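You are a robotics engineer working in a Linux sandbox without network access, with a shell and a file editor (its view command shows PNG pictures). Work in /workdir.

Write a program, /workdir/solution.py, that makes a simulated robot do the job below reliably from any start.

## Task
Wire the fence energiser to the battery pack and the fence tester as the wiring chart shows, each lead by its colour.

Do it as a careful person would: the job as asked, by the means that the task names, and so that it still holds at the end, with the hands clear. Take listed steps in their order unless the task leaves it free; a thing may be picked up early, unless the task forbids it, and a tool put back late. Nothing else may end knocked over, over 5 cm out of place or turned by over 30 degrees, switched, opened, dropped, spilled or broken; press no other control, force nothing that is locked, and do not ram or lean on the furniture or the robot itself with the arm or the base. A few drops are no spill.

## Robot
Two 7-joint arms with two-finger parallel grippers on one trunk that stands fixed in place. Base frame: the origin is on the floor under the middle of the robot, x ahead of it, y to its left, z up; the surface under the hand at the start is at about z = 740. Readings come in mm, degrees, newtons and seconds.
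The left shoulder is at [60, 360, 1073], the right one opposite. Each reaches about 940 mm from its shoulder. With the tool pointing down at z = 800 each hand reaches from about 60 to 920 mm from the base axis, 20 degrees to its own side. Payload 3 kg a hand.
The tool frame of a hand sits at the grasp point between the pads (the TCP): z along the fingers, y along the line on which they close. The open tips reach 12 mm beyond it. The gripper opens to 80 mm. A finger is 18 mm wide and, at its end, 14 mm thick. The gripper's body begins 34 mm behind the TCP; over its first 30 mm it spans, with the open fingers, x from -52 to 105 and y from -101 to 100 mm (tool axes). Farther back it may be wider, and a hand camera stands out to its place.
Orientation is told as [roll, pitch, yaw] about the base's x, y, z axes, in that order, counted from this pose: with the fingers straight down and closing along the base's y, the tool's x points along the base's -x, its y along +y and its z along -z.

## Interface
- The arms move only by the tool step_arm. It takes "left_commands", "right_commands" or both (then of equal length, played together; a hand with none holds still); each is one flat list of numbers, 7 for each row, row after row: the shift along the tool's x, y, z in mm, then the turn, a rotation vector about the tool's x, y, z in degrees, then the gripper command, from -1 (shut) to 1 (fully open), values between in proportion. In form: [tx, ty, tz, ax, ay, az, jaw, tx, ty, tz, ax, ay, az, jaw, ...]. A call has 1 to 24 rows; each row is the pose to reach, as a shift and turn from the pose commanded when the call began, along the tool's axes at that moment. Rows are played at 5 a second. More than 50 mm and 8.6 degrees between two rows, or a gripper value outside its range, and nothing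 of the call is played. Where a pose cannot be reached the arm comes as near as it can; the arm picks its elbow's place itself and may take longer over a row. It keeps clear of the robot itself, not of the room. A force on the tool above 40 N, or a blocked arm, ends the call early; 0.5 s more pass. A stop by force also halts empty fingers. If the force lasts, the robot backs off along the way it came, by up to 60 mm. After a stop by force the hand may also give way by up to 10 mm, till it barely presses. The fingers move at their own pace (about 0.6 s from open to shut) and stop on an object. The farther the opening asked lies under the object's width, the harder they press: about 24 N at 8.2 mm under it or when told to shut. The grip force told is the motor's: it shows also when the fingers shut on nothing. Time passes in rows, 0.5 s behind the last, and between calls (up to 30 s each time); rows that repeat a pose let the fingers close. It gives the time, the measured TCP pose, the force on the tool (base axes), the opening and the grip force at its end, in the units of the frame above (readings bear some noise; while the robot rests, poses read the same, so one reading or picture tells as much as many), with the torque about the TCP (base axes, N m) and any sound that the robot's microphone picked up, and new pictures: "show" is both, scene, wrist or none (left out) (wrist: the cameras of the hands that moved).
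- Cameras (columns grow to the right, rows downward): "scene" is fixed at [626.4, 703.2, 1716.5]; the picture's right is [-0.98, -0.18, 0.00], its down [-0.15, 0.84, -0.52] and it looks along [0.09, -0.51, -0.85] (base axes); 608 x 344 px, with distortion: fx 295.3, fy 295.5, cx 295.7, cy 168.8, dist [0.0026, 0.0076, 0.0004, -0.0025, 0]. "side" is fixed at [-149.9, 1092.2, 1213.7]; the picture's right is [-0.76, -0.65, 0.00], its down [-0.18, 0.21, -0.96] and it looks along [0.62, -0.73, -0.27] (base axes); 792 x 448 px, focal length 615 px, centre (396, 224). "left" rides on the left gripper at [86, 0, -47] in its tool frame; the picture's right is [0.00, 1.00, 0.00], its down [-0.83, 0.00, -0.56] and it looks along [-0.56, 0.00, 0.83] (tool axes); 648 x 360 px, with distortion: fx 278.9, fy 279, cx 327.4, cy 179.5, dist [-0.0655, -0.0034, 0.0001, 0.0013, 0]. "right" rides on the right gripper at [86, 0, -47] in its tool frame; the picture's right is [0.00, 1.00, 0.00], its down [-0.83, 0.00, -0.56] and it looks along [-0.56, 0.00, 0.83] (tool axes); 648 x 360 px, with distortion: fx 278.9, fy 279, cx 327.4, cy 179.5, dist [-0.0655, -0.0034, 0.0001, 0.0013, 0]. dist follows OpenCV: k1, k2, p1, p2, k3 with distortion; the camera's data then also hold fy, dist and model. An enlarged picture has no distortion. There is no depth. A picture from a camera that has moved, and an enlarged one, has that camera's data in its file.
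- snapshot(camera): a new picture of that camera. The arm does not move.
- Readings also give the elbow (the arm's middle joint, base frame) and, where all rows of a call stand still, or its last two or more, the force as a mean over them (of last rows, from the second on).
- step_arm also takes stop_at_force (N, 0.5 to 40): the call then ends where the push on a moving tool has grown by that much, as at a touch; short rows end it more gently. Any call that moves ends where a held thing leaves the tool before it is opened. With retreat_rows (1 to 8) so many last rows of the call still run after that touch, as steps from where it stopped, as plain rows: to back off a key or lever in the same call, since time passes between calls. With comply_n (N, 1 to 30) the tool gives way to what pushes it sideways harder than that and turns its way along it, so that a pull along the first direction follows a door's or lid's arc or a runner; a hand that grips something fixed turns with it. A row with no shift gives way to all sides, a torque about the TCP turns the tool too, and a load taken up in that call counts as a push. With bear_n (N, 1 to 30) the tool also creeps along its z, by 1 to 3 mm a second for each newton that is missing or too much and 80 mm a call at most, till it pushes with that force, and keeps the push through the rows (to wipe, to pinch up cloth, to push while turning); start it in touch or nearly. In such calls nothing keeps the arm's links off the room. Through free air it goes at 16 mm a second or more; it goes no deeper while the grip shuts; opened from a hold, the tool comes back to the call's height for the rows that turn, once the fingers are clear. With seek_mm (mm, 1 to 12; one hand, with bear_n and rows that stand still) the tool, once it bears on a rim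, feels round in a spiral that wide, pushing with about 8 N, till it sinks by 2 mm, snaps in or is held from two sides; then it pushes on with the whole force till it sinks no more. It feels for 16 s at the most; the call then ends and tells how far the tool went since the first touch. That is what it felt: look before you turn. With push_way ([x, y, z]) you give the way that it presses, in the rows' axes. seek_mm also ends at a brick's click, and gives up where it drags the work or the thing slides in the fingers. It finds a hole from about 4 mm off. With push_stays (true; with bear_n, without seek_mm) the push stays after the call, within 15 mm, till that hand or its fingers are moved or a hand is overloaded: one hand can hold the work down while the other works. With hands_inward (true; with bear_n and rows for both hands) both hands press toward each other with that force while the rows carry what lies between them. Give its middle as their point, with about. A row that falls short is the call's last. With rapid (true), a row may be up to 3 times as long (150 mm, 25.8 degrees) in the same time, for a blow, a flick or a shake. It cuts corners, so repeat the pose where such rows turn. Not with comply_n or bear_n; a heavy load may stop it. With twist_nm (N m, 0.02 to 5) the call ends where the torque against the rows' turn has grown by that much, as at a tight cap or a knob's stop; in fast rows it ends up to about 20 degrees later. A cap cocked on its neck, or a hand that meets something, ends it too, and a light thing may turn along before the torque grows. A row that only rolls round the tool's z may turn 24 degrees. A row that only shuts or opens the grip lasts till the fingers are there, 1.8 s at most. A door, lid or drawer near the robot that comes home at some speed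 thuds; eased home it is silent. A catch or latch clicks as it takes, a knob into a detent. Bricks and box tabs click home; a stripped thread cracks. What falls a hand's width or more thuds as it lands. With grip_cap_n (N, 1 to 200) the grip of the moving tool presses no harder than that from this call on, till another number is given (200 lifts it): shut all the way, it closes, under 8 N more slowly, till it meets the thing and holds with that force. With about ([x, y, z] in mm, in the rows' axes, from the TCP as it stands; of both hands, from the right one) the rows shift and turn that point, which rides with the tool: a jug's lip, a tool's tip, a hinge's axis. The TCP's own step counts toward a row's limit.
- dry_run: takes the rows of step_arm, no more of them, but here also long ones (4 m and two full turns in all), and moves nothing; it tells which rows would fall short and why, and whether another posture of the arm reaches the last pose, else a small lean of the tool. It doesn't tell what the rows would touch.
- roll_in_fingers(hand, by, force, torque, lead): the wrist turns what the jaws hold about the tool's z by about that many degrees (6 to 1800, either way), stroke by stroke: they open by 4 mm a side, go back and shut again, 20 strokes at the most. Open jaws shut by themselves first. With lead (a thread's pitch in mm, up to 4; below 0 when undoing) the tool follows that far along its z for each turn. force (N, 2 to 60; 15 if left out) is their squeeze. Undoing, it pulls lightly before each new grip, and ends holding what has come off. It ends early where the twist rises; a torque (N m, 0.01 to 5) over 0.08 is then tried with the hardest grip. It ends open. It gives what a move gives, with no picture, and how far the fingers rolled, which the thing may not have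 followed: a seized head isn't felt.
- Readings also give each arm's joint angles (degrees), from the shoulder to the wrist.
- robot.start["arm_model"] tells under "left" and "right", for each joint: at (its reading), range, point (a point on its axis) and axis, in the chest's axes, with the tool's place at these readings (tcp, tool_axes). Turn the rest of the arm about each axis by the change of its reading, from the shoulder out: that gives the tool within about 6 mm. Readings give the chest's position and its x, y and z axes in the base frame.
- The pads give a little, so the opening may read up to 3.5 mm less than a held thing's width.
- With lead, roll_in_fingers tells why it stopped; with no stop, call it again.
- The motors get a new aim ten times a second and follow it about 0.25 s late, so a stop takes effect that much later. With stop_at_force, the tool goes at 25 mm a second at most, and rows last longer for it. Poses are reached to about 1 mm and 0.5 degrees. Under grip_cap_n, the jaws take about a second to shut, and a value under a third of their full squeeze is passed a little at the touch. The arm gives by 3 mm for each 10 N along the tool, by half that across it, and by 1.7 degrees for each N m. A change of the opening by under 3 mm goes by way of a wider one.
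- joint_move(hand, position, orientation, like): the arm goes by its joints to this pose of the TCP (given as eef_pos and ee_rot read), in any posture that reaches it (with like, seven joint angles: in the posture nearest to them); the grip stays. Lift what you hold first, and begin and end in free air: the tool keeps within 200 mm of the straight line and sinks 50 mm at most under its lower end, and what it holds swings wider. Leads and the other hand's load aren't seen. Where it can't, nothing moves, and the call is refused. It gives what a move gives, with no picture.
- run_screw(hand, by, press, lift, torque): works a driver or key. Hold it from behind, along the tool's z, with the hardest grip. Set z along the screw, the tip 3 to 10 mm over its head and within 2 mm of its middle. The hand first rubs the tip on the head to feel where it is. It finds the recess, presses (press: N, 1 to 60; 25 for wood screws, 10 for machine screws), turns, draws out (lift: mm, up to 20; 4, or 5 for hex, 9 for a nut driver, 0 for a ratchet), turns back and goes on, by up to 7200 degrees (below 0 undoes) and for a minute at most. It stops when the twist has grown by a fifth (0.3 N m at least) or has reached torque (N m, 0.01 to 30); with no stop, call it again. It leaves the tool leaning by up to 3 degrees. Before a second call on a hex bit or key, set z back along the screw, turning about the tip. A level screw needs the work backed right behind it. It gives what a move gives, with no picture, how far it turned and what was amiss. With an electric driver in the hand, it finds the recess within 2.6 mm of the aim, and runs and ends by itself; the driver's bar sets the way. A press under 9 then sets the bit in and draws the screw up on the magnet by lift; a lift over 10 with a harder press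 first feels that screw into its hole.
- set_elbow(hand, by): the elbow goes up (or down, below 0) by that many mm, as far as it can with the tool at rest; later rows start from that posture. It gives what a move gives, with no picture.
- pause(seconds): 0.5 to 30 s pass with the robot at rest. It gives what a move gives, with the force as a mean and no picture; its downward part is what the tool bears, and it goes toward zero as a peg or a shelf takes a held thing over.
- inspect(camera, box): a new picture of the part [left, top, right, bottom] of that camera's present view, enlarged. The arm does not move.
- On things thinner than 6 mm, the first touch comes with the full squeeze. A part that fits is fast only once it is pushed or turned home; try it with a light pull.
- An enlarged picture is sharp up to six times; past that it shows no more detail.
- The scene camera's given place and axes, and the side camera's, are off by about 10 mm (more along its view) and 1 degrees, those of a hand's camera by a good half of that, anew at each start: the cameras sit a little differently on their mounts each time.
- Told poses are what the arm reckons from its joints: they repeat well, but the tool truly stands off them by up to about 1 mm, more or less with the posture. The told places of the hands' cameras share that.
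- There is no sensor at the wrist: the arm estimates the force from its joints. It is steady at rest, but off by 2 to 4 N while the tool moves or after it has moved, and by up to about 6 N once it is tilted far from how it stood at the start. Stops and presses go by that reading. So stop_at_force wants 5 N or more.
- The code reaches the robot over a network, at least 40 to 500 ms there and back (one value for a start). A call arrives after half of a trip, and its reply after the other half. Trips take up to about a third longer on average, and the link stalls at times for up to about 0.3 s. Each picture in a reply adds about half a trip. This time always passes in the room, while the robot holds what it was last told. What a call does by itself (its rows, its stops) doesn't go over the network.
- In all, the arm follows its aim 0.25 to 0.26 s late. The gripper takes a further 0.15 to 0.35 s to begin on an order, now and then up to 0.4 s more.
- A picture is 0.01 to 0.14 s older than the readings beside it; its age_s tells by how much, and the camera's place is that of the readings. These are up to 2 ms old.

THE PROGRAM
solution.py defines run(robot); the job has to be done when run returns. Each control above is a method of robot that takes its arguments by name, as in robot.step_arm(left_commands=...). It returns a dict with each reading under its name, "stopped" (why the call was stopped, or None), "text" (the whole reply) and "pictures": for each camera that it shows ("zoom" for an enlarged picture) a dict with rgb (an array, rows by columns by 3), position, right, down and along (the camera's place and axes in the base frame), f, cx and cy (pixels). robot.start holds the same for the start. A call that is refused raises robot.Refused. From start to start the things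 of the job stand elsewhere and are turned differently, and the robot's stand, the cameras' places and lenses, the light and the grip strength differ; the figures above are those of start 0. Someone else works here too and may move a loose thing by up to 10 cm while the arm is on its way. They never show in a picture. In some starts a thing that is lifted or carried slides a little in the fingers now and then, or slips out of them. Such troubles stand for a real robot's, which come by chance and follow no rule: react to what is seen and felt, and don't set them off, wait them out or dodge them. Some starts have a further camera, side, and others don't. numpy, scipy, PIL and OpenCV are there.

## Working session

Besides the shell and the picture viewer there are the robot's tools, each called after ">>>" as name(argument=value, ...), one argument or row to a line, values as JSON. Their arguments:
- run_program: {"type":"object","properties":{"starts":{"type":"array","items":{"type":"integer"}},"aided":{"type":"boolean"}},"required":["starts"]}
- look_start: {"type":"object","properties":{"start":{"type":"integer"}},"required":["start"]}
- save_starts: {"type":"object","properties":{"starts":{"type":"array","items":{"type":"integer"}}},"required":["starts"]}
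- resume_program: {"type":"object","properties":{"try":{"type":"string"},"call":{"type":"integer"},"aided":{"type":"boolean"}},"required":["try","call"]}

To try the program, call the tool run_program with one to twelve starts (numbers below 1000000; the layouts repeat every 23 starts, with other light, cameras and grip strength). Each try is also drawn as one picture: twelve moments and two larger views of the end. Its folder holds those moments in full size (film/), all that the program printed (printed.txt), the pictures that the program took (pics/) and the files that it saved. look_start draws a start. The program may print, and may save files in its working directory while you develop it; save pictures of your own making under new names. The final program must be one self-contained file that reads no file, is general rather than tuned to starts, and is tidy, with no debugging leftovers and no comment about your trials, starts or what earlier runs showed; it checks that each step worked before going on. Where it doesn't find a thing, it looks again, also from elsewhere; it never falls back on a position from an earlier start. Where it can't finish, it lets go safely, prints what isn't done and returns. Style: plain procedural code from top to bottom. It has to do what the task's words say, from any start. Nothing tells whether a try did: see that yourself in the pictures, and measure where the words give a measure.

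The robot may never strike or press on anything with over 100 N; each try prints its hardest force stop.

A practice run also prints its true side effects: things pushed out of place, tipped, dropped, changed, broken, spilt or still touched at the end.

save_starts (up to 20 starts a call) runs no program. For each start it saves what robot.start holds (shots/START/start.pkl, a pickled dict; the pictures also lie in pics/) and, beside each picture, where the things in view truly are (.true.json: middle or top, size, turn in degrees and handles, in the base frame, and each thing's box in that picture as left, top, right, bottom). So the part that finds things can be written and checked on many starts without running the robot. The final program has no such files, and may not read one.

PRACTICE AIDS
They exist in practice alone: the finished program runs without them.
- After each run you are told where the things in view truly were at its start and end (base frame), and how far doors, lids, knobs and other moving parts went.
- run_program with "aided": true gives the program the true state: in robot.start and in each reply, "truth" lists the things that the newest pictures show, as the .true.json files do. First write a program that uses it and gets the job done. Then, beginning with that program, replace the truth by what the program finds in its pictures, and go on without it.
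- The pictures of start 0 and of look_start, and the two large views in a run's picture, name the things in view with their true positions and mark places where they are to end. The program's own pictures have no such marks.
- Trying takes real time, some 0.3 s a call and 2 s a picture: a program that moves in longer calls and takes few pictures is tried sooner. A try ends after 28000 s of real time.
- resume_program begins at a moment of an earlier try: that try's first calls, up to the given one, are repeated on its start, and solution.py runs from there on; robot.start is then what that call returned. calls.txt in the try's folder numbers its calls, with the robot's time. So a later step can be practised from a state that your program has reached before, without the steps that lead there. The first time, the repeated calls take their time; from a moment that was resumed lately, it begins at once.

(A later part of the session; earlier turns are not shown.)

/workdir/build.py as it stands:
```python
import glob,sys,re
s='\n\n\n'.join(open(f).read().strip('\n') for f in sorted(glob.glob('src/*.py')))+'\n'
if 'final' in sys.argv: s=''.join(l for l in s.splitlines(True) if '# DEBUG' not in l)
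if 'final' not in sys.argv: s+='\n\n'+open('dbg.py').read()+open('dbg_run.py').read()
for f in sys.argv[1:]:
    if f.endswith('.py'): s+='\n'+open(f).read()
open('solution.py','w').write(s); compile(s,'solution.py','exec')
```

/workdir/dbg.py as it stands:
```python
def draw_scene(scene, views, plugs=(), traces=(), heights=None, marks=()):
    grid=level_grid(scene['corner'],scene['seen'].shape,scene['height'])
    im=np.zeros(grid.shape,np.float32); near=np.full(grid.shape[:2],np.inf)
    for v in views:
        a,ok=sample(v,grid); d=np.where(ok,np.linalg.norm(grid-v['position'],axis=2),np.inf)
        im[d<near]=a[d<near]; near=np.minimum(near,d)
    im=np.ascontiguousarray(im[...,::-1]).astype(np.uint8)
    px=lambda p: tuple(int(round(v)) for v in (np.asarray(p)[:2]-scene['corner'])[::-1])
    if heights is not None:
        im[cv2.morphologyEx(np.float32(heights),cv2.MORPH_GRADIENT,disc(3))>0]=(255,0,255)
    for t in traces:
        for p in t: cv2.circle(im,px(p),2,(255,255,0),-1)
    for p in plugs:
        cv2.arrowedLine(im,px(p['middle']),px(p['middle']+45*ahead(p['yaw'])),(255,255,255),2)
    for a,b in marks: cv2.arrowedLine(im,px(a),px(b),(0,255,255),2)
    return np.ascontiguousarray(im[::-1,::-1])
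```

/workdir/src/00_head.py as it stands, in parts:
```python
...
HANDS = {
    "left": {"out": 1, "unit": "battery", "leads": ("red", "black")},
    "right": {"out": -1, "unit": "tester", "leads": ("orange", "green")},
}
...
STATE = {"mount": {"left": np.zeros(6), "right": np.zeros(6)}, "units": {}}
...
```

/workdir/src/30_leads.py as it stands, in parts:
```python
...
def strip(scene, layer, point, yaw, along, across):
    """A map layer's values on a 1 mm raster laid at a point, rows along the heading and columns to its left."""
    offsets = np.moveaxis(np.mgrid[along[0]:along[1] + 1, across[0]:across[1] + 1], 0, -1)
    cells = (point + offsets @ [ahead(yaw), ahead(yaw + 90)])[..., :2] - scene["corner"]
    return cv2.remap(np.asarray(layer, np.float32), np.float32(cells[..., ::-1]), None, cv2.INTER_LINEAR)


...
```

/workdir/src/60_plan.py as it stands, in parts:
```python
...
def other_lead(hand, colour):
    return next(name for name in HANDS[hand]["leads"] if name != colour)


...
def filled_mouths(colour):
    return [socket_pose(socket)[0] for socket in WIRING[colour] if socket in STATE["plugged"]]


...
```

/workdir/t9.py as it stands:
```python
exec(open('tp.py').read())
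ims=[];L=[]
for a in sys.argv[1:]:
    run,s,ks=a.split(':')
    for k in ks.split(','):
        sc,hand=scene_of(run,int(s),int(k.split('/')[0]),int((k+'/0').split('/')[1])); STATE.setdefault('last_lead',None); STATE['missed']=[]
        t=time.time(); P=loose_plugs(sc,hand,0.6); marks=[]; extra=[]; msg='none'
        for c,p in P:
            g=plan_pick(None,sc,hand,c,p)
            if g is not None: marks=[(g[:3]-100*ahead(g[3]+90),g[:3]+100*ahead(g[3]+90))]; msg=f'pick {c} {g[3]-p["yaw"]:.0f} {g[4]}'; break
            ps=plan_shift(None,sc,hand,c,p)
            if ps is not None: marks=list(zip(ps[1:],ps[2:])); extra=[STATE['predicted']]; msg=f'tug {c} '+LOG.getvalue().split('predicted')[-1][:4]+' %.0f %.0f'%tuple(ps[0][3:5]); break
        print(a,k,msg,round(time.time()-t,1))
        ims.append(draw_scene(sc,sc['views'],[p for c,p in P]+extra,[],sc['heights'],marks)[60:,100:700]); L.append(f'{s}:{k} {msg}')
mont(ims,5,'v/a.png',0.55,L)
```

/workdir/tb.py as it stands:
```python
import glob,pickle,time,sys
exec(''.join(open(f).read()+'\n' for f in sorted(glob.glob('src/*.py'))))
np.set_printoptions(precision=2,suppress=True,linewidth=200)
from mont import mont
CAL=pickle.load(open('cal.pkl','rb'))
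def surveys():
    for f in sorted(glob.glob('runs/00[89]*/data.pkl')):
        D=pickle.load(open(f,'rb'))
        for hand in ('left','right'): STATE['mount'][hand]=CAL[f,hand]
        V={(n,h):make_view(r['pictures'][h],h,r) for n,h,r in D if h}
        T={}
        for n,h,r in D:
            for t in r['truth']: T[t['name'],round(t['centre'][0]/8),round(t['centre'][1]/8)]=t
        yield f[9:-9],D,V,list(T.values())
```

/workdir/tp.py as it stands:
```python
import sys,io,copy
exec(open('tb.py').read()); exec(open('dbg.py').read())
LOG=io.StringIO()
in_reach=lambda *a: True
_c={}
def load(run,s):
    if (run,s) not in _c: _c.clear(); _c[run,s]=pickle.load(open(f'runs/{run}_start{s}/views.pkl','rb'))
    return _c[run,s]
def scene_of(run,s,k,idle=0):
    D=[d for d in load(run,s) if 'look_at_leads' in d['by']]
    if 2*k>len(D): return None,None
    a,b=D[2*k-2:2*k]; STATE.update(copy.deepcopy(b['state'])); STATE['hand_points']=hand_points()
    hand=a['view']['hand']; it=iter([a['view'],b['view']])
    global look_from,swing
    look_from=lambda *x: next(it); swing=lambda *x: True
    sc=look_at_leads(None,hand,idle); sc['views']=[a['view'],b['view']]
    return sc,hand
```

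View /workdir/v/a.png

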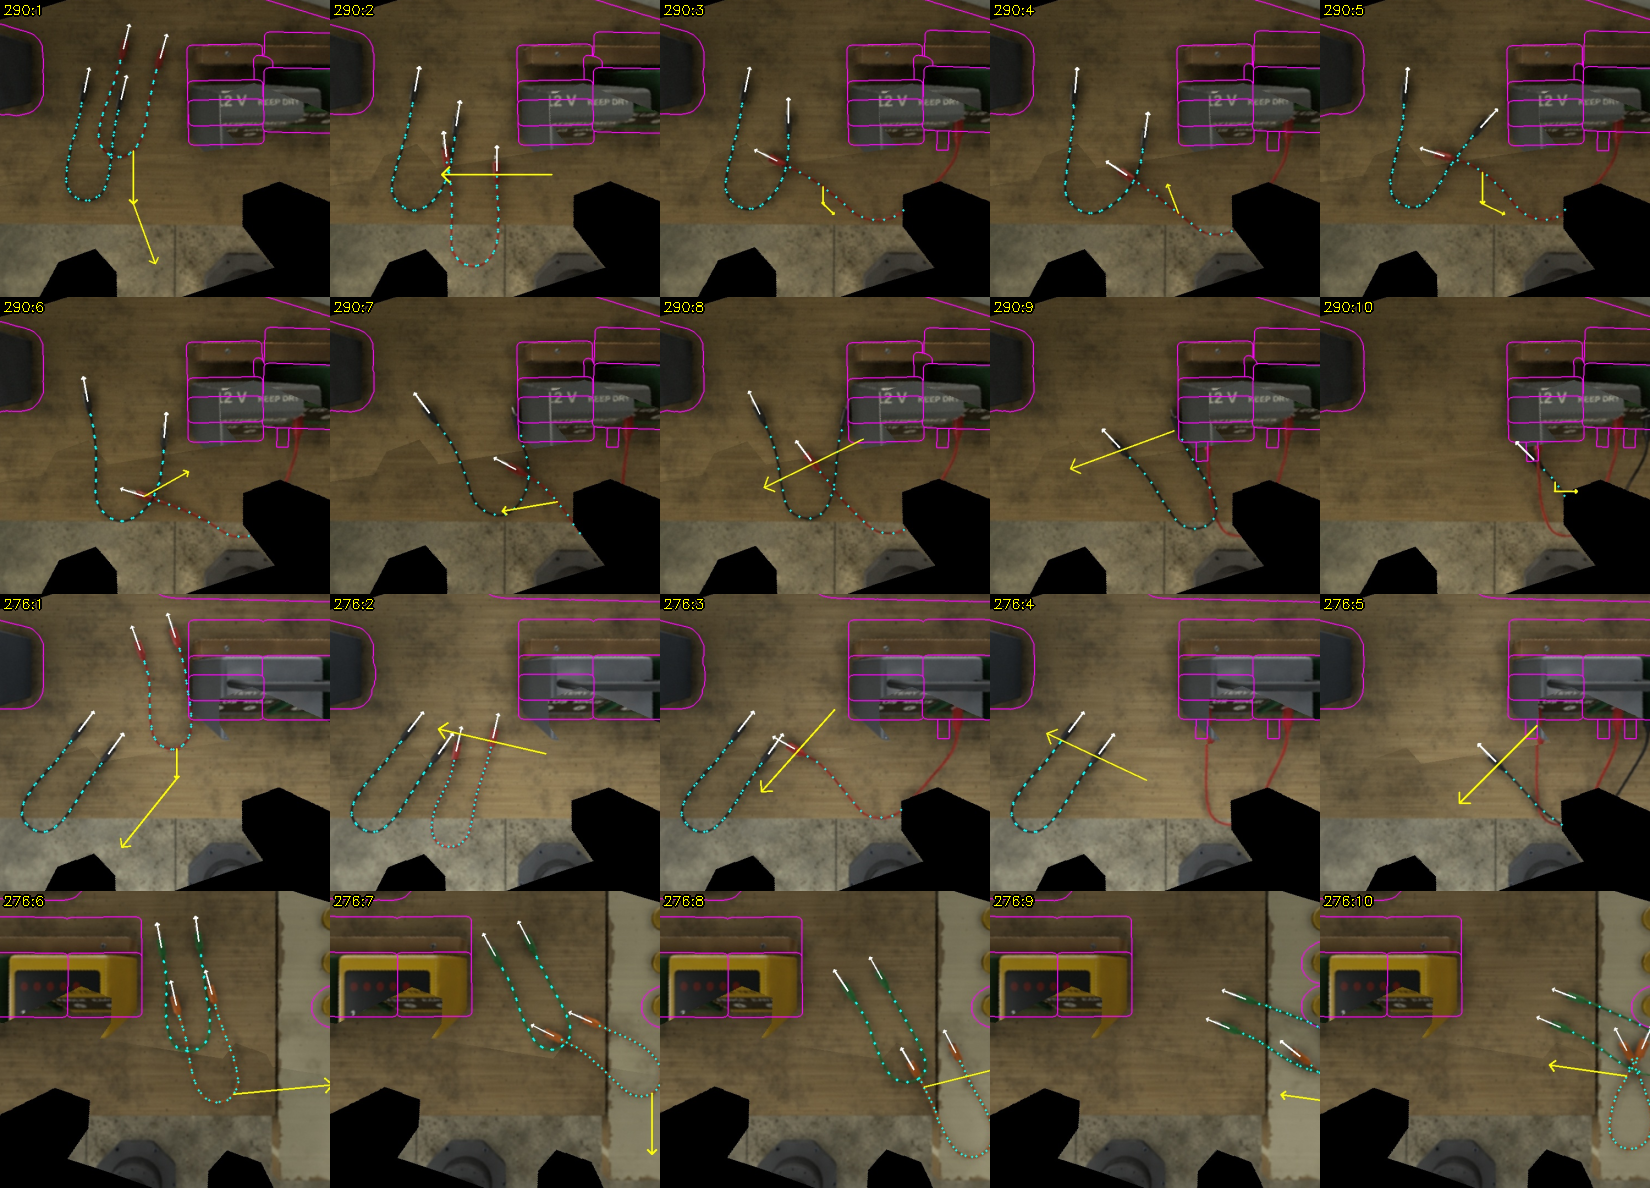

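```bash
cd /workdir && cat > t18.py <<'EOF'
exec(open('tp.py').read())
import glob,re,collections
T=collections.defaultdict(list)
for f in sorted(glob.glob('runs/01[3-9]_start*/log.txt')):
    run,s=f[5:8],int(f[14:-8]); L=[l for l in open(f) if re.search(' (MAP|TUG|PICK) ',l)]
    for i,l in enumerate(L):
        m=re.search(r' TUG (\w+) \[(.*?)\] -> \[(.*?)\]',l)
        if not m: continue
        a,b=np.array(m[2].split(),float),np.array(m[3].split(),float); k=int(L[i-1].split()[2])
        if s==283 and 5<k<23 or s==283 and k>29: continue
        P=[np.array([float(p[1]),float(p[2]),745.5,float(p[3])]) for p in re.finditer(m[1]+r' \[ *([\d.]+) +(-?[\d.]+) *\] (-?\d+)',L[i-1])]
        sc,hand=scene_of(run,s,k)
        if sc is None: continue
        d=min(np.linalg.norm(p[:2]-a[:2]) for p in P); p=P[0]
        o=sc['leads'][other_lead(hand,m[1])]
        ride=(strip(sc,o,p[:3],p[3],(-35,30),(-12,12))>0.6).sum()>25
        nxt=next((x for x in L[i+1:] if ' MAP ' not in x),'')
        T[(bool(ride),len(filled_mouths(m[1])),len(filled_mouths(other_lead(hand,m[1])))>0,'plug' if d<5 else 'near' if d<62 else 'far')].append((' PICK ' in nxt,f'{s}:{k}'))
for k,v in sorted(T.items()): print('ride,filled,other in,kind',k,sum(x[0] for x in v),'/',len(v),[x[1] for x in v if not x[0]])
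EOF
timeout 570 python t18.py
```

```text
ride,filled,other in,kind (False, 0, False, 'far') 45 / 58 ['211:1', '211:8', '223:7', '230:6', '230:9', '242:1', '270:7', '270:8', '276:6', '280:1', '280:8', '293:5', '293:6']
ride,filled,other in,kind (False, 0, False, 'near') 2 / 3 ['276:10']
ride,filled,other in,kind (False, 0, False, 'plug') 3 / 3 []
ride,filled,other in,kind (False, 0, True, 'far') 47 / 53 ['228:4', '228:5', '228:6', '283:3', '283:5', '296:4']
ride,filled,other in,kind (False, 0, True, 'near') 1 / 2 ['132:9']
ride,filled,other in,kind (False, 0, True, 'plug') 1 / 1 []
ride,filled,other in,kind (False, 1, False, 'far') 8 / 9 ['290:4']
ride,filled,other in,kind (False, 1, False, 'near') 1 / 1 []
ride,filled,other in,kind (False, 1, False, 'plug') 1 / 2 ['290:6']
ride,filled,other in,kind (False, 1, True, 'far') 19 / 21 ['261:8', '261:9']
ride,filled,other in,kind (False, 1, True, 'near') 0 / 2 ['123:5', '123:16']
ride,filled,other in,kind (False, 1, True, 'plug') 1 / 1 []
ride,filled,other in,kind (True, 0, False, 'far') 7 / 11 ['230:7', '236:1', '276:7', '276:9']
ride,filled,other in,kind (True, 0, False, 'near') 1 / 3 ['230:8', '276:8']
ride,filled,other in,kind (True, 0, False, 'plug') 5 / 6 ['276:11']
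ride,filled,other in,kind (True, 0, True, 'plug') 0 / 1 ['283:4']
ride,filled,other in,kind (True, 1, False, 'far') 7 / 12 ['129:3', '129:4', '221:3', '290:3', '290:5']
ride,filled,other in,kind (True, 1, False, 'near') 2 / 3 ['129:5']
ride,filled,other in,kind (True, 1, False, 'plug') 5 / 8 ['221:4', '221:5', '236:4']
ride,filled,other in,kind (True, 1, True, 'near') 2 / 2 []
ride,filled,other in,kind (True, 1, True, 'plug') 0 / 1 ['214:5']
```

```bash
cd /workdir && python t9.py 017:283:3,4 017:290:10 016:261:8/2 014:214:5 015:231:5 015:230:7 017:276:7 2>&1 | tail; cat > mkres.py <<'EOF'
import pickle,sys,numpy as np
run,s,k=sys.argv[1],int(sys.argv[2]),int(sys.argv[3])
D=[d for d in pickle.load(open(f'runs/{run}_start{s}/views.pkl','rb')) if 'look_at_leads' in d['by']]
d=D[2*k-2]; st={x:d['state'][x] for x in ('mount','units','bench','edge','plugged','seated','last_lead')}
np.set_printoptions(precision=6)
open('res.py','w').write(f'''
from numpy import array
def get_bearings(robot):
    STATE.update({st!r})
    for h in list(HANDS):
        if h!={d['view']['hand']!r}: del HANDS[h]
    return True
''')
print('resume at call',d['call']-2)
EOF
python mkres.py 017 283 4; python build.py res.py; sed -n 78,86p runs/017_start283/calls.txt | cut -c1-100
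```

```text
017:283:3,4 3 tug black  15  112 0 1.6
017:283:3,4 4 tug black  111 -24 30 0.8
017:290:10 10 tug black  121 39 30 0.6
016:261:8/2 8/2 tug black  152 8 30 0.8
014:214:5 5 tug black  153 24 43 0.6
015:231:5 5 tug black  89  48 0 1.5
015:230:7 7 tug orange  114 -62 0 1.8
017:276:7 7 tug orange  102 -60 0 1.8
resume at call 81
78 190.8 s step_arm
79 192.3 s step_arm
80 197.5 s step_arm
81 197.7 s snapshot
82 204.5 s step_arm
83 204.6 s snapshot
84 205.6 s joint_move
85 207.9 s step_arm
86 208.1 s snapshot
```

View /workdir/v/a.png

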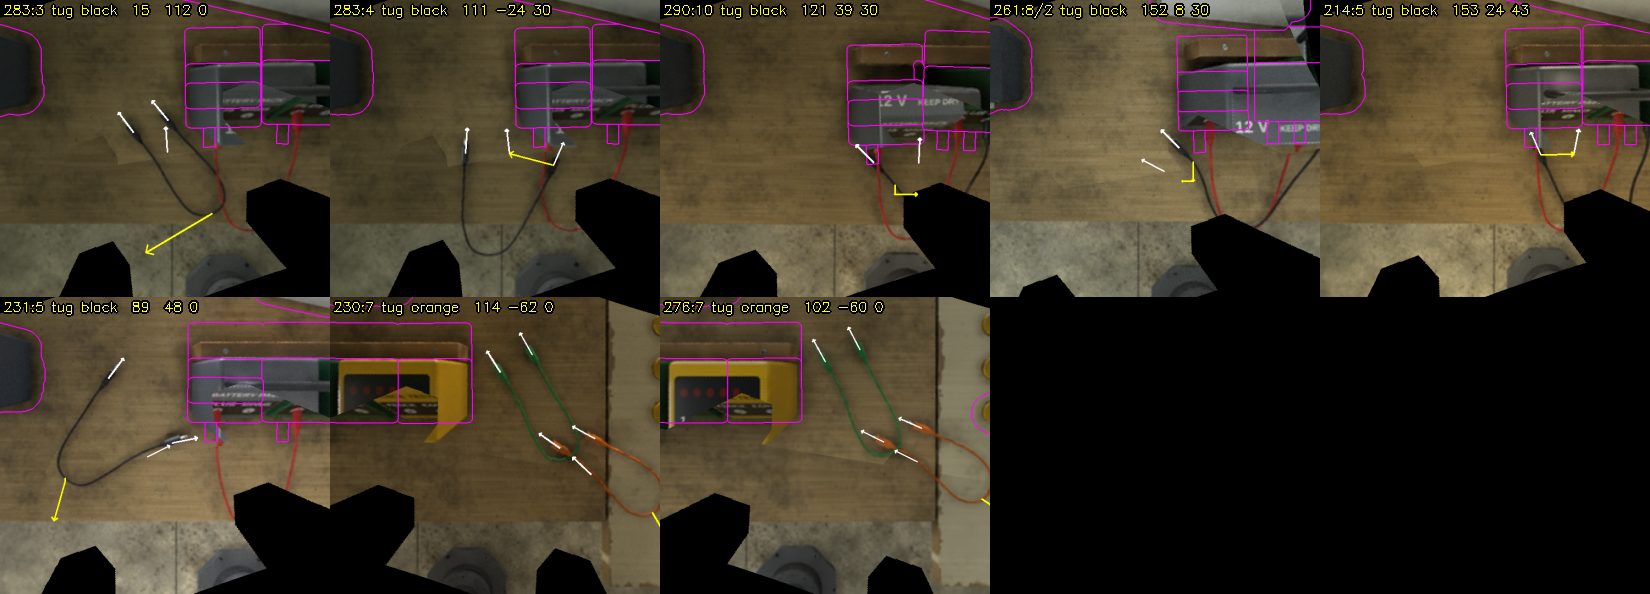

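>>> resume_program(
  try="017_start283",
  call=80,
)

```text
start 283: the program ran to its end; ended at 359 s after 69 calls; force stops 0; side effects: none; picture: runs/018_start283/film.png
truly, at the start (base frame, mm): red lead middle [596.0, 438.0, 743.0]; red plug middle [719.0, 452.0, 746.0], turned -99.0 degrees; red plug middle [708.0, 385.0, 746.0], turned -99.0 degrees; black lead middle [700.0, 462.0, 744.0]; black plug middle [821.0, 484.0, 746.0], turned -94.0 degrees; black plug middle [816.0, 416.0, 746.0], turned -94.0 degrees; green lead middle [657.0, -191.0, 743.0]; green plug middle [779.0, -175.0, 746.0], turned -99.0 degrees; green plug middle [769.0, -243.0, 746.0], turned -99.0 degrees; orange lead middle [811.0, -350.0, 743.0]; orange plug middle [916.0, -284.0, 746.0], turned -74.0 degrees; orange plug middle [934.0, -349.0, 746.0], turned -74.0 degrees; battery pack middle [790.0, 284.0, 811.0], turned -89.0 degrees; fence tester middle [776.0, -86.0, 795.0], turned -94.0 degrees; fence energiser middle [795.0, 100.0, 800.0], turned -90.0 degrees
truly, at the end (base frame, mm): red lead middle [617.0, 238.0, 756.0]; red plug middle [727.0, 309.0, 780.0], turned -89.0 degrees; red plug middle [733.0, 175.0, 780.0], turned -90.0 degrees; black lead middle [615.0, 186.0, 760.0]; black plug middle [728.0, 257.0, 780.0], turned -89.0 degrees; black plug middle [733.0, 126.0, 780.0], turned -90.0 degrees; green lead middle [657.0, -191.0, 743.0]; green plug middle [779.0, -175.0, 746.0], turned -99.0 degrees; green plug middle [769.0, -243.0, 746.0], turned -99.0 degrees; orange lead middle [811.0, -350.0, 743.0]; orange plug middle [916.0, -284.0, 746.0], turned -74.0 degrees; orange plug middle [934.0, -349.0, 746.0], turned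 -74.0 degrees; fence tester middle [776.0, -86.0, 795.0], turned -94.0 degrees; label middle [788.0, 695.0, 815.0], turned -90.0 degrees; battery pack middle [790.0, 284.0, 811.0], turned -89.0 degrees; label feeder middle [826.0, 695.0, 777.0], turned -90.0 degrees
Not done: the orange lead is not home in the energiser's FENCE socket.
Not done: the orange lead is not home in the tester's FENCE socket.
Not done: the green lead is not home in the energiser's EARTH socket.
Not done: the green lead is not home in the tester's EARTH socket.
```

```bash
cd /workdir && python build.py && grep -vE "^      #| unit |  gap " runs/018_start283/log.txt | cut -c1-160
```

```text
 208.4 MAP 1 left black [662.8 284.2] -22 0.78 | black [686.1 443.3] -4 0.71
predicted 112 {'middle': array([683.9, 364.2, 745.5]), 'yaw': 7.896944188007865}
 208.4 TUG black [662.8 284.2 758.9 -22.   30. ] -> [683.9 364.2 816.9 -22.   30. ]
 250.4 MAP 2 left black [682.4 365.6] -13 0.62 | black [686.4 442.4] 0 0.78
 250.4 PICK black [675.6 367.2 755.9 -13.   35. ] skew 0.0
 264.6   picked [676.  366.6 755.9 -12.   35.    0. ]
 271.5   held [23.5  0.5]
 279.9   hole 8.0
 285.9   press -0.9
 285.9 PLUGGED ('energiser', 'MINUS')
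 302.8   buried black 6.0
 302.8 MAP 3 left black [671.2 410.4] 59 0.79
 302.8 PICK black [667.5 404.4 755.9  25.   35. ] skew -34.0
 316.3   picked [667.2 403.2 755.9  25.   35.    0. ]
 323.1   held [30.  -0.5]
 330.7   hole 8.0
 336.7   press -1.4
 336.7 PLUGGED ('battery', 'MINUS')
 359.3 END 4
```

>>> run_program(
  starts=[302,304,305,306,308,309,310,311,312,314,318,320],
)

```text
start 302: the program ran to its end; ended at 584 s after 233 calls; force stops 0; side effects: none; picture: runs/019_start302/film.png
truly, at the start (base frame, mm): red lead middle [635.0, 371.0, 743.0]; red plug middle [739.0, 439.0, 746.0], turned -73.0 degrees; red plug middle [759.0, 374.0, 746.0], turned -73.0 degrees; black lead middle [587.0, 561.0, 742.0]; black plug middle [710.0, 547.0, 746.0], turned -112.0 degrees; black plug middle [684.0, 485.0, 746.0], turned -112.0 degrees; green lead middle [576.0, -27.0, 742.0]; green plug middle [691.0, -72.0, 746.0], turned -127.0 degrees; green plug middle [650.0, -126.0, 746.0], turned -127.0 degrees; orange lead middle [632.0, -354.0, 743.0]; orange plug middle [728.0, -277.0, 746.0], turned -67.0 degrees; orange plug middle [754.0, -340.0, 746.0], turned -67.0 degrees; battery pack middle [795.0, 280.0, 811.0], turned -90.0 degrees; fence tester middle [795.0, -80.0, 795.0], turned -90.0 degrees; fence energiser middle [795.0, 100.0, 800.0], turned -90.0 degrees
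truly, at the end (base frame, mm): red lead middle [618.0, 238.0, 759.0]; red plug middle [732.0, 306.0, 780.0], turned -90.0 degrees; red plug middle [733.0, 175.0, 780.0], turned -90.0 degrees; black lead middle [617.0, 189.0, 761.0]; black plug middle [732.0, 254.0, 780.0], turned -90.0 degrees; black plug middle [733.0, 126.0, 780.0], turned -90.0 degrees; green lead middle [622.0, -15.0, 760.0]; green plug middle [733.0, 74.0, 780.0], turned -90.0 degrees; green plug middle [733.0, -106.0, 780.0], turned -91.0 degrees; orange lead middle [616.0, -10.0, 760.0]; orange plug middle [733.0, 25.0, 780.0], turned -90.0 degrees; orange plug middle [733.0, -54.0, 780.0], turned -90.0 degrees; label middle [788.0, 695.0, 815.0], turned -90.0 degrees; battery pack middle [795.0, 280.0, 811.0], turned -90.0 degrees; fence tester middle [796.0, -80.0, 795.0], turned -90.0 degrees; follower middle [755.0, -500.0, 760.0], turned -90.0 degrees

start 304: the program ran to its end; ended at 578 s after 253 calls; force stops 0; side effects: none; picture: runs/019_start304/film.png
truly, at the start (base frame, mm): red lead middle [793.0, 427.0, 743.0]; red plug middle [908.0, 473.0, 746.0], turned -84.0 degrees; red plug middle [915.0, 405.0, 746.0], turned -84.0 degrees; black lead middle [639.0, 552.0, 743.0]; black plug middle [762.0, 563.0, 746.0], turned -101.0 degrees; black plug middle [750.0, 497.0, 746.0], turned -101.0 degrees; green lead middle [600.0, -283.0, 744.0]; green plug middle [685.0, -189.0, 746.0], turned -55.0 degrees; green plug middle [713.0, -244.0, 747.0], turned -60.0 degrees; orange lead middle [687.0, -323.0, 743.0]; orange plug middle [797.0, -268.0, 746.0], turned -80.0 degrees; orange plug middle [810.0, -335.0, 746.0], turned -79.0 degrees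; battery pack middle [793.0, 281.0, 811.0], turned -91.0 degrees; fence tester middle [795.0, -80.0, 795.0], turned -90.0 degrees; fence energiser middle [795.0, 100.0, 800.0], turned -90.0 degrees; label middle [788.0, 695.0, 815.0], turned -90.0 degrees
truly, at the end (base frame, mm): red lead middle [618.0, 237.0, 759.0]; red plug middle [732.0, 308.0, 780.0], turned -90.0 degrees; red plug middle [733.0, 175.0, 780.0], turned -90.0 degrees; black lead middle [617.0, 190.0, 759.0]; black plug middle [731.0, 256.0, 780.0], turned -91.0 degrees; black plug middle [733.0, 126.0, 780.0], turned -90.0 degrees; green lead middle [622.0, -14.0, 759.0]; green plug middle [733.0, 74.0, 780.0], turned -90.0 degrees; green plug middle [733.0, -106.0, 780.0], turned -90.0 degrees; orange lead middle [616.0, -12.0, 759.0]; orange plug middle [733.0, 25.0, 780.0], turned -90.0 degrees; orange plug middle [733.0, -54.0, 780.0], turned -90.0 degrees; label middle [788.0, 695.0, 815.0], turned -90.0 degrees; battery pack middle [794.0, 281.0, 811.0], turned -90.0 degrees; fence tester middle [796.0, -80.0, 795.0], turned -90.0 degrees; follower middle [755.0, -500.0, 760.0], turned -90.0 degrees

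start 305: the program ran to its end; ended at 774 s after 325 calls; force stops 0; side effects: none; picture: runs/019_start305/film.png
truly, at the start (base frame, mm): red lead middle [786.0, 407.0, 743.0]; red plug middle [892.0, 471.0, 746.0], turned -75.0 degrees; red plug middle [910.0, 406.0, 746.0], turned -75.0 degrees; black lead middle [656.0, 459.0, 743.0]; black plug middle [775.0, 492.0, 746.0], turned -90.0 degrees; black plug middle [775.0, 424.0, 747.0], turned -90.0 degrees; green lead middle [785.0, -210.0, 743.0]; green plug middle [908.0, -201.0, 746.0], turned -102.0 degrees; green plug middle [894.0, -268.0, 746.0], turned -102.0 degrees; orange lead middle [625.0, -345.0, 743.0]; orange plug middle [737.0, -293.0, 746.0], turned -81.0 degrees; orange plug middle [748.0, -360.0, 746.0], turned -81.0 degrees; fence tester middle [795.0, -80.0, 795.0], turned -90.0 degrees; fence energiser middle [795.0, 100.0, 800.0], turned -90.0 degrees
truly, at the end (base frame, mm): red lead middle [611.0, 235.0, 759.0]; red plug middle [717.0, 308.0, 780.0], turned -91.0 degrees; red plug middle [733.0, 175.0, 780.0], turned -90.0 degrees; black lead middle [611.0, 183.0, 758.0]; black plug middle [717.0, 255.0, 780.0], turned -90.0 degrees; black plug middle [733.0, 126.0, 780.0], turned -90.0 degrees; green lead middle [622.0, -13.0, 759.0]; green plug middle [733.0, 74.0, 780.0], turned -90.0 degrees; green plug middle [733.0, -106.0, 780.0], turned -90.0 degrees; orange lead middle [616.0, -8.0, 760.0]; orange plug middle [733.0, 25.0, 780.0], turned -90.0 degrees; orange plug middle [733.0, -54.0, 780.0], turned -90.0 degrees; label middle [788.0, 695.0, 815.0], turned -90.0 degrees; battery pack middle [780.0, 281.0, 811.0], turned -91.0 degrees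; fence tester middle [796.0, -80.0, 795.0], turned -90.0 degrees; follower middle [755.0, -500.0, 760.0], turned -90.0 degrees

start 306: the program ran to its end; ended at 628 s after 285 calls; force stops 0; side effects: none; picture: runs/019_start306/film.png
truly, at the start (base frame, mm): red lead middle [596.0, 438.0, 743.0]; red plug middle [719.0, 452.0, 746.0], turned -99.0 degrees; red plug middle [708.0, 385.0, 746.0], turned -99.0 degrees; black lead middle [700.0, 462.0, 744.0]; black plug middle [821.0, 485.0, 746.0], turned -94.0 degrees; black plug middle [816.0, 416.0, 746.0], turned -94.0 degrees; green lead middle [657.0, -191.0, 743.0]; green plug middle [780.0, -175.0, 746.0], turned -99.0 degrees; green plug middle [769.0, -242.0, 746.0], turned -99.0 degrees; orange lead middle [811.0, -349.0, 743.0]; orange plug middle [916.0, -284.0, 746.0], turned -74.0 degrees; orange plug middle [935.0, -349.0, 746.0], turned -74.0 degrees; fence tester middle [776.0, -85.0, 795.0], turned -94.0 degrees; battery pack middle [790.0, 284.0, 811.0], turned -89.0 degrees; fence energiser middle [795.0, 100.0, 800.0], turned -90.0 degrees
truly, at the end (base frame, mm): red lead middle [616.0, 238.0, 757.0]; red plug middle [727.0, 309.0, 780.0], turned -89.0 degrees; red plug middle [733.0, 175.0, 780.0], turned -90.0 degrees; black lead middle [615.0, 187.0, 760.0]; black plug middle [728.0, 257.0, 780.0], turned -89.0 degrees; black plug middle [733.0, 126.0, 780.0], turned -90.0 degrees; green lead middle [620.0, -12.0, 759.0]; green plug middle [733.0, 74.0, 780.0], turned -90.0 degrees; green plug middle [729.0, -107.0, 780.0], turned -93.0 degrees; orange lead middle [616.0, -15.0, 760.0]; orange plug middle [733.0, 25.0, 780.0], turned -90.0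 degrees; orange plug middle [732.0, -56.0, 780.0], turned -92.0 degrees; label middle [788.0, 695.0, 815.0], turned -90.0 degrees; battery pack middle [790.0, 284.0, 811.0], turned -89.0 degrees; fence tester middle [794.0, -84.0, 795.0], turned -92.0 degrees; follower middle [755.0, -500.0, 760.0], turned -90.0 degrees

start 308: the program ran to its end; ended at 611 s after 261 calls; force stops 0; side effects: none; picture: runs/019_start308/film.png
truly, at the start (base frame, mm): red lead middle [636.0, 401.0, 744.0]; red plug middle [750.0, 448.0, 747.0], turned -81.0 degrees; red plug middle [757.0, 381.0, 746.0], turned -84.0 degrees; black lead middle [745.0, 451.0, 743.0]; black plug middle [856.0, 504.0, 746.0], turned -80.0 degrees; black plug middle [868.0, 437.0, 746.0], turned -81.0 degrees; green lead middle [784.0, -224.0, 743.0]; green plug middle [892.0, -163.0, 746.0], turned -76.0 degrees; green plug middle [908.0, -228.0, 746.0], turned -76.0 degrees; orange lead middle [715.0, -387.0, 743.0]; orange plug middle [791.0, -290.0, 746.0], turned -54.0 degrees; orange plug middle [831.0, -345.0, 746.0], turned -54.0 degrees; fence tester middle [795.0, -80.0, 795.0], turned -90.0 degrees; fence energiser middle [795.0, 100.0, 800.0], turned -90.0 degrees; battery pack middle [795.0, 280.0, 811.0], turned -90.0 degrees
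truly, at the end (base frame, mm): red lead middle [618.0, 239.0, 759.0]; red plug middle [732.0, 305.0, 780.0], turned -89.0 degrees; red plug middle [733.0, 175.0, 780.0], turned -90.0 degrees; black lead middle [618.0, 186.0, 760.0]; black plug middle [733.0, 253.0, 780.0], turned -90.0 degrees; black plug middle [733.0, 126.0, 780.0], turned -90.0 degrees; green lead middle [622.0, -14.0, 759.0]; green plug middle [733.0, 74.0, 780.0], turned -90.0 degrees; green plug middle [733.0, -106.0, 780.0], turned -90.0 degrees; orange lead middle [616.0, -12.0, 760.0]; orange plug middle [733.0, 25.0, 780.0], turned -90.0 degrees; orange plug middle [733.0, -54.0, 780.0], turned -90.0 degrees; label middle [788.0, 695.0, 815.0], turned -90.0 degrees; battery pack middle [796.0, 280.0, 811.0], turned -90.0 degrees; fence tester middle [796.0, -80.0, 795.0], turned -90.0 degrees; follower middle [755.0, -500.0, 760.0], turned -90.0 degrees

start 309: the program ran to its end; ended at 684 s after 303 calls; force stops 0; side effects: none; picture: runs/019_start309/film.png
truly, at the start (base frame, mm): red lead middle [756.0, 447.0, 746.0]; red plug middle [885.0, 458.0, 746.0], turned -116.0 degrees; red plug middle [855.0, 397.0, 746.0], turned -116.0 degrees; black lead middle [586.0, 420.0, 742.0]; black plug middle [694.0, 481.0, 746.0], turned -77.0 degrees; black plug middle [710.0, 415.0, 746.0], turned -77.0 degrees; green lead middle [632.0, -215.0, 743.0]; green plug middle [748.0, -171.0, 746.0], turned -85.0 degrees; green plug middle [754.0, -238.0, 746.0], turned -85.0 degrees; orange lead middle [772.0, -356.0, 743.0]; orange plug middle [846.0, -257.0, 746.0], turned -53.0 degrees; orange plug middle [887.0, -311.0, 746.0], turned -53.0 degrees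; fence tester middle [795.0, -80.0, 795.0], turned -90.0 degrees; fence energiser middle [795.0, 100.0, 800.0], turned -90.0 degrees; battery pack middle [791.0, 281.0, 811.0], turned -89.0 degrees
truly, at the end (base frame, mm): red lead middle [617.0, 225.0, 759.0]; red plug middle [727.0, 306.0, 780.0], turned -89.0 degrees; red plug middle [733.0, 175.0, 780.0], turned -90.0 degrees; black lead middle [625.0, 186.0, 771.0]; black plug middle [733.0, 126.0, 780.0], turned -90.0 degrees; black plug middle [729.0, 253.0, 780.0], turned -85.0 degrees; green lead middle [622.0, -13.0, 759.0]; green plug middle [733.0, 73.0, 780.0], turned -90.0 degrees; green plug middle [733.0, -106.0, 780.0], turned -90.0 degrees; orange lead middle [616.0, -14.0, 760.0]; orange plug middle [733.0, 24.0, 780.0], turned -90.0 degrees; orange plug middle [733.0, -54.0, 780.0], turned -90.0 degrees; label middle [788.0, 695.0, 815.0], turned -90.0 degrees; battery pack middle [791.0, 281.0, 811.0], turned -88.0 degrees; fence tester middle [796.0, -80.0, 795.0], turned -90.0 degrees; follower middle [755.0, -500.0, 760.0], turned -90.0 degrees

start 310: the program ran to its end; ended at 580 s after 268 calls; force stops 0; side effects: none; picture: runs/019_start310/film.png
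truly, at the start (base frame, mm): red lead middle [777.0, 394.0, 743.0]; red plug middle [882.0, 461.0, 746.0], turned -73.0 degrees; red plug middle [901.0, 395.0, 746.0], turned -73.0 degrees; black lead middle [596.0, 561.0, 743.0]; black plug middle [718.0, 541.0, 746.0], turned -115.0 degrees; black plug middle [689.0, 480.0, 746.0], turned -115.0 degrees; green lead middle [631.0, -213.0, 743.0]; green plug middle [751.0, -181.0, 746.0], turned -91.0 degrees; green plug middle [750.0, -249.0, 746.0], turned -91.0 degrees; orange lead middle [728.0, -322.0, 743.0]; orange plug middle [839.0, -269.0, 746.0], turned -80.0 degrees; orange plug middle [851.0, -336.0, 746.0], turned -80.0 degrees; battery pack middle [795.0, 280.0, 811.0], turned -90.0 degrees; fence energiser middle [795.0, 100.0, 800.0], turned -90.0 degrees; fence tester middle [795.0, -80.0, 795.0], turned -90.0 degrees
truly, at the end (base frame, mm): red lead middle [618.0, 237.0, 759.0]; red plug middle [732.0, 306.0, 780.0], turned -90.0 degrees; red plug middle [733.0, 175.0, 780.0], turned -90.0 degrees; black lead middle [617.0, 187.0, 760.0]; black plug middle [732.0, 254.0, 779.0], turned -90.0 degrees; black plug middle [733.0, 126.0, 780.0], turned -90.0 degrees; green lead middle [622.0, -15.0, 759.0]; green plug middle [733.0, 73.0, 780.0], turned -90.0 degrees; green plug middle [733.0, -106.0, 780.0], turned -90.0 degrees; orange lead middle [616.0, -13.0, 760.0]; orange plug middle [733.0, 25.0, 780.0], turned -90.0 degrees; orange plug middle [733.0, -54.0, 780.0], turned -90.0 degrees; label middle [788.0, 695.0, 815.0], turned -90.0 degrees; battery pack middle [795.0, 280.0, 811.0], turned -90.0 degrees; fence tester middle [796.0, -80.0, 795.0], turned -90.0 degrees; follower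 middle [755.0, -500.0, 760.0], turned -90.0 degrees

start 311: the program ran to its end; ended at 771 s after 355 calls; force stops 0; side effects: none; picture: runs/019_start311/film.png
truly, at the start (base frame, mm): red lead middle [636.0, 406.0, 743.0]; red plug middle [756.0, 435.0, 746.0], turned -93.0 degrees; red plug middle [754.0, 366.0, 746.0], turned -91.0 degrees; black lead middle [711.0, 414.0, 744.0]; black plug middle [812.0, 472.0, 746.0], turned -79.0 degrees; black plug middle [844.0, 402.0, 746.0], turned -81.0 degrees; green lead middle [596.0, -223.0, 743.0]; green plug middle [680.0, -132.0, 746.0], turned -59.0 degrees; green plug middle [715.0, -190.0, 746.0], turned -59.0 degrees; orange lead middle [773.0, -226.0, 743.0]; orange plug middle [900.0, -207.0, 746.0], turned -108.0 degrees; orange plug middle [879.0, -271.0, 746.0], turned -108.0 degrees; fence tester middle [777.0, -85.0, 795.0], turned -95.0 degrees; battery pack middle [795.0, 280.0, 811.0], turned -90.0 degrees; fence energiser middle [795.0, 100.0, 800.0], turned -90.0 degrees
truly, at the end (base frame, mm): red lead middle [634.0, 278.0, 766.0]; red plug middle [730.0, 305.0, 780.0], turned -89.0 degrees; red plug middle [732.0, 175.0, 780.0], turned -90.0 degrees; black lead middle [618.0, 183.0, 758.0]; black plug middle [731.0, 253.0, 780.0], turned -90.0 degrees; black plug middle [733.0, 125.0, 780.0], turned -90.0 degrees; green lead middle [619.0, -11.0, 759.0]; green plug middle [733.0, 73.0, 780.0], turned -90.0 degrees; green plug middle [727.0, -105.0, 780.0], turned -95.0 degrees; orange lead middle [616.0, -18.0, 760.0]; orange plug middle [733.0, 24.0, 780.0], turned -90.0 degrees; orange plug middle [731.0, -54.0, 780.0], turned -93.0 degrees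; label middle [788.0, 695.0, 815.0], turned -90.0 degrees; fence tester middle [792.0, -84.0, 795.0], turned -94.0 degrees; battery pack middle [794.0, 280.0, 811.0], turned -90.0 degrees; follower middle [755.0, -500.0, 760.0], turned -90.0 degrees

start 312: the program ran to its end; ended at 734 s after 321 calls; force stops 1, the hardest at 40 N; side effects: none; picture: runs/019_start312/film.png
truly, at the start (base frame, mm): red lead middle [725.0, 410.0, 743.0]; red plug middle [846.0, 439.0, 746.0], turned -92.0 degrees; red plug middle [843.0, 371.0, 746.0], turned -92.0 degrees; black lead middle [713.0, 557.0, 743.0]; black plug middle [835.0, 580.0, 746.0], turned -95.0 degrees; black plug middle [829.0, 512.0, 746.0], turned -95.0 degrees; green lead middle [603.0, -232.0, 743.0]; green plug middle [719.0, -189.0, 747.0], turned -86.0 degrees; green plug middle [724.0, -257.0, 746.0], turned -86.0 degrees; orange lead middle [718.0, -190.0, 743.0]; orange plug middle [841.0, -178.0, 746.0], turned -101.0 degrees; orange plug middle [828.0, -245.0, 746.0], turned -101.0 degrees; fence tester middle [775.0, -84.0, 795.0], turned -90.0 degrees; fence energiser middle [795.0, 100.0, 800.0], turned -90.0 degrees
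truly, at the end (base frame, mm): red lead middle [618.0, 236.0, 759.0]; red plug middle [732.0, 305.0, 780.0], turned -90.0 degrees; red plug middle [733.0, 175.0, 780.0], turned -90.0 degrees; black lead middle [618.0, 188.0, 760.0]; black plug middle [733.0, 253.0, 780.0], turned -90.0 degrees; black plug middle [733.0, 126.0, 780.0], turned -90.0 degrees; green lead middle [621.0, -15.0, 759.0]; green plug middle [733.0, 74.0, 780.0], turned -90.0 degrees; green plug middle [730.0, -109.0, 780.0], turned -92.0 degrees; orange lead middle [616.0, -11.0, 760.0]; orange plug middle [733.0, 25.0, 780.0], turned -90.0 degrees; orange plug middle [732.0, -58.0, 780.0], turned -91.0 degrees; label middle [788.0, 695.0, 815.0], turned -90.0 degrees; fence tester middle [794.0, -85.0, 795.0], turned -92.0 degrees; battery pack middle [796.0, 279.0, 811.0], turned -90.0 degrees; follower middle [755.0, -500.0, 760.0], turned -90.0 degrees

start 314: the program ran to its end; ended at 577 s after 250 calls; force stops 0; side effects: none; picture: runs/019_start314/film.png
truly, at the start (base frame, mm): red lead middle [773.0, 477.0, 743.0]; red plug middle [885.0, 529.0, 746.0], turned -81.0 degrees; red plug middle [895.0, 462.0, 746.0], turned -81.0 degrees; black lead middle [625.0, 656.0, 743.0]; black plug middle [748.0, 643.0, 746.0], turned -112.0 degrees; black plug middle [723.0, 580.0, 746.0], turned -112.0 degrees; green lead middle [583.0, -163.0, 742.0]; green plug middle [669.0, -75.0, 746.0], turned -60.0 degrees; green plug middle [703.0, -133.0, 746.0], turned -60.0 degrees; orange lead middle [759.0, -186.0, 743.0]; orange plug middle [884.0, -209.0, 746.0], turned -123.0 degrees; orange plug middle [847.0, -266.0, 746.0], turned -123.0 degrees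; fence tester middle [795.0, -30.0, 795.0], turned -90.0 degrees; battery pack middle [795.0, 330.0, 811.0], turned -90.0 degrees; fence energiser middle [795.0, 150.0, 800.0], turned -90.0 degrees
truly, at the end (base frame, mm): red lead middle [618.0, 286.0, 759.0]; red plug middle [732.0, 355.0, 780.0], turned -89.0 degrees; red plug middle [733.0, 225.0, 780.0], turned -90.0 degrees; black lead middle [618.0, 239.0, 760.0]; black plug middle [733.0, 303.0, 780.0], turned -90.0 degrees; black plug middle [733.0, 176.0, 780.0], turned -90.0 degrees; green lead middle [622.0, 35.0, 759.0]; green plug middle [733.0, 124.0, 780.0], turned -90.0 degrees; green plug middle [733.0, -56.0, 780.0], turned -91.0 degrees; orange lead middle [617.0, 26.0, 761.0]; orange plug middle [733.0, 75.0, 780.0], turned -90.0 degrees; orange plug middle [733.0, -4.0, 780.0], turned -90.0 degrees; label middle [788.0, 745.0, 815.0], turned -90.0 degrees; battery pack middle [796.0, 329.0, 811.0], turned -90.0 degrees; fence tester middle [796.0, -30.0, 795.0], turned -90.0 degrees; follower middle [755.0, -450.0, 760.0], turned -90.0 degrees

start 318: the program ran to its end; ended at 611 s after 248 calls; force stops 0; side effects: none; picture: runs/019_start318/film.png
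truly, at the start (base frame, mm): red lead middle [573.0, 337.0, 742.0]; red plug middle [659.0, 426.0, 746.0], turned -60.0 degrees; red plug middle [692.0, 368.0, 746.0], turned -60.0 degrees; black lead middle [681.0, 627.0, 743.0]; black plug middle [800.0, 591.0, 746.0], turned -123.0 degrees; black plug middle [763.0, 534.0, 746.0], turned -123.0 degrees; green lead middle [572.0, -165.0, 742.0]; green plug middle [695.0, -177.0, 746.0], turned -111.0 degrees; green plug middle [671.0, -239.0, 746.0], turned -111.0 degrees; orange lead middle [720.0, -262.0, 743.0]; orange plug middle [838.0, -209.0, 746.0], turned -106.0 degrees; orange plug middle [820.0, -275.0, 746.0], turned -106.0 degrees; fence tester middle [795.0, -80.0, 795.0], turned -90.0 degrees; battery pack middle [789.0, 287.0, 811.0], turned -89.0 degrees; fence energiser middle [795.0, 100.0, 800.0], turned -90.0 degrees; follower middle [755.0, -500.0, 760.0], turned -90.0 degrees
truly, at the end (base frame, mm): red lead middle [615.0, 238.0, 759.0]; red plug middle [726.0, 312.0, 780.0], turned -89.0 degrees; red plug middle [733.0, 175.0, 780.0], turned -90.0 degrees; black lead middle [615.0, 188.0, 760.0]; black plug middle [727.0, 260.0, 780.0], turned -89.0 degrees; black plug middle [733.0, 126.0, 780.0], turned -90.0 degrees; green lead middle [622.0, -14.0, 759.0]; green plug middle [733.0, 74.0, 780.0], turned -90.0 degrees; green plug middle [733.0, -106.0, 780.0], turned -90.0 degrees; orange lead middle [622.0, -41.0, 760.0]; orange plug middle [733.0, 25.0, 780.0], turned -90.0 degrees; orange plug middle [733.0, -54.0, 780.0], turned -90.0 degrees; label middle [788.0, 695.0, 815.0], turned -90.0 degrees; battery pack middle [790.0, 287.0, 811.0], turned -89.0 degrees; fence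 tester middle [796.0, -80.0, 795.0], turned -90.0 degrees; follower middle [755.0, -500.0, 760.0], turned -90.0 degrees

start 320: the program ran to its end; ended at 652 s after 296 calls; force stops 0; side effects: none; picture: runs/019_start320/film.png
truly, at the start (base frame, mm): red lead middle [621.0, 404.0, 743.0]; red plug middle [734.0, 453.0, 746.0], turned -83.0 degrees; red plug middle [743.0, 385.0, 746.0], turned -83.0 degrees; black lead middle [792.0, 592.0, 743.0]; black plug middle [917.0, 564.0, 746.0], turned -129.0 degrees; black plug middle [875.0, 511.0, 746.0], turned -129.0 degrees; green lead middle [807.0, -214.0, 743.0]; green plug middle [923.0, -171.0, 746.0], turned -86.0 degrees; green plug middle [928.0, -239.0, 746.0], turned -86.0 degrees; orange lead middle [813.0, -311.0, 743.0]; orange plug middle [933.0, -279.0, 746.0], turned -91.0 degrees; orange plug middle [932.0, -347.0, 746.0], turned -91.0 degrees; fence tester middle [786.0, -87.0, 795.0], turned -93.0 degrees; fence energiser middle [795.0, 100.0, 800.0], turned -90.0 degrees; battery pack middle [780.0, 282.0, 811.0], turned -91.0 degrees
truly, at the end (base frame, mm): red lead middle [611.0, 236.0, 758.0]; red plug middle [718.0, 309.0, 780.0], turned -91.0 degrees; red plug middle [733.0, 175.0, 780.0], turned -90.0 degrees; black lead middle [613.0, 173.0, 760.0]; black plug middle [717.0, 257.0, 780.0], turned -91.0 degrees; black plug middle [733.0, 126.0, 780.0], turned -90.0 degrees; green lead middle [621.0, -12.0, 759.0]; green plug middle [733.0, 74.0, 780.0], turned -90.0 degrees; green plug middle [730.0, -109.0, 780.0], turned -93.0 degrees; orange lead middle [616.0, -17.0, 760.0]; orange plug middle [733.0, 25.0, 780.0], turned -90.0 degrees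; orange plug middle [732.0, -58.0, 780.0], turned -91.0 degrees; battery pack middle [780.0, 282.0, 811.0], turned -91.0 degrees; label middle [788.0, 695.0, 815.0], turned -90.0 degrees; fence tester middle [794.0, -86.0, 795.0], turned -92.0 degrees; follower middle [755.0, -500.0, 760.0], turned -90.0 degrees
```

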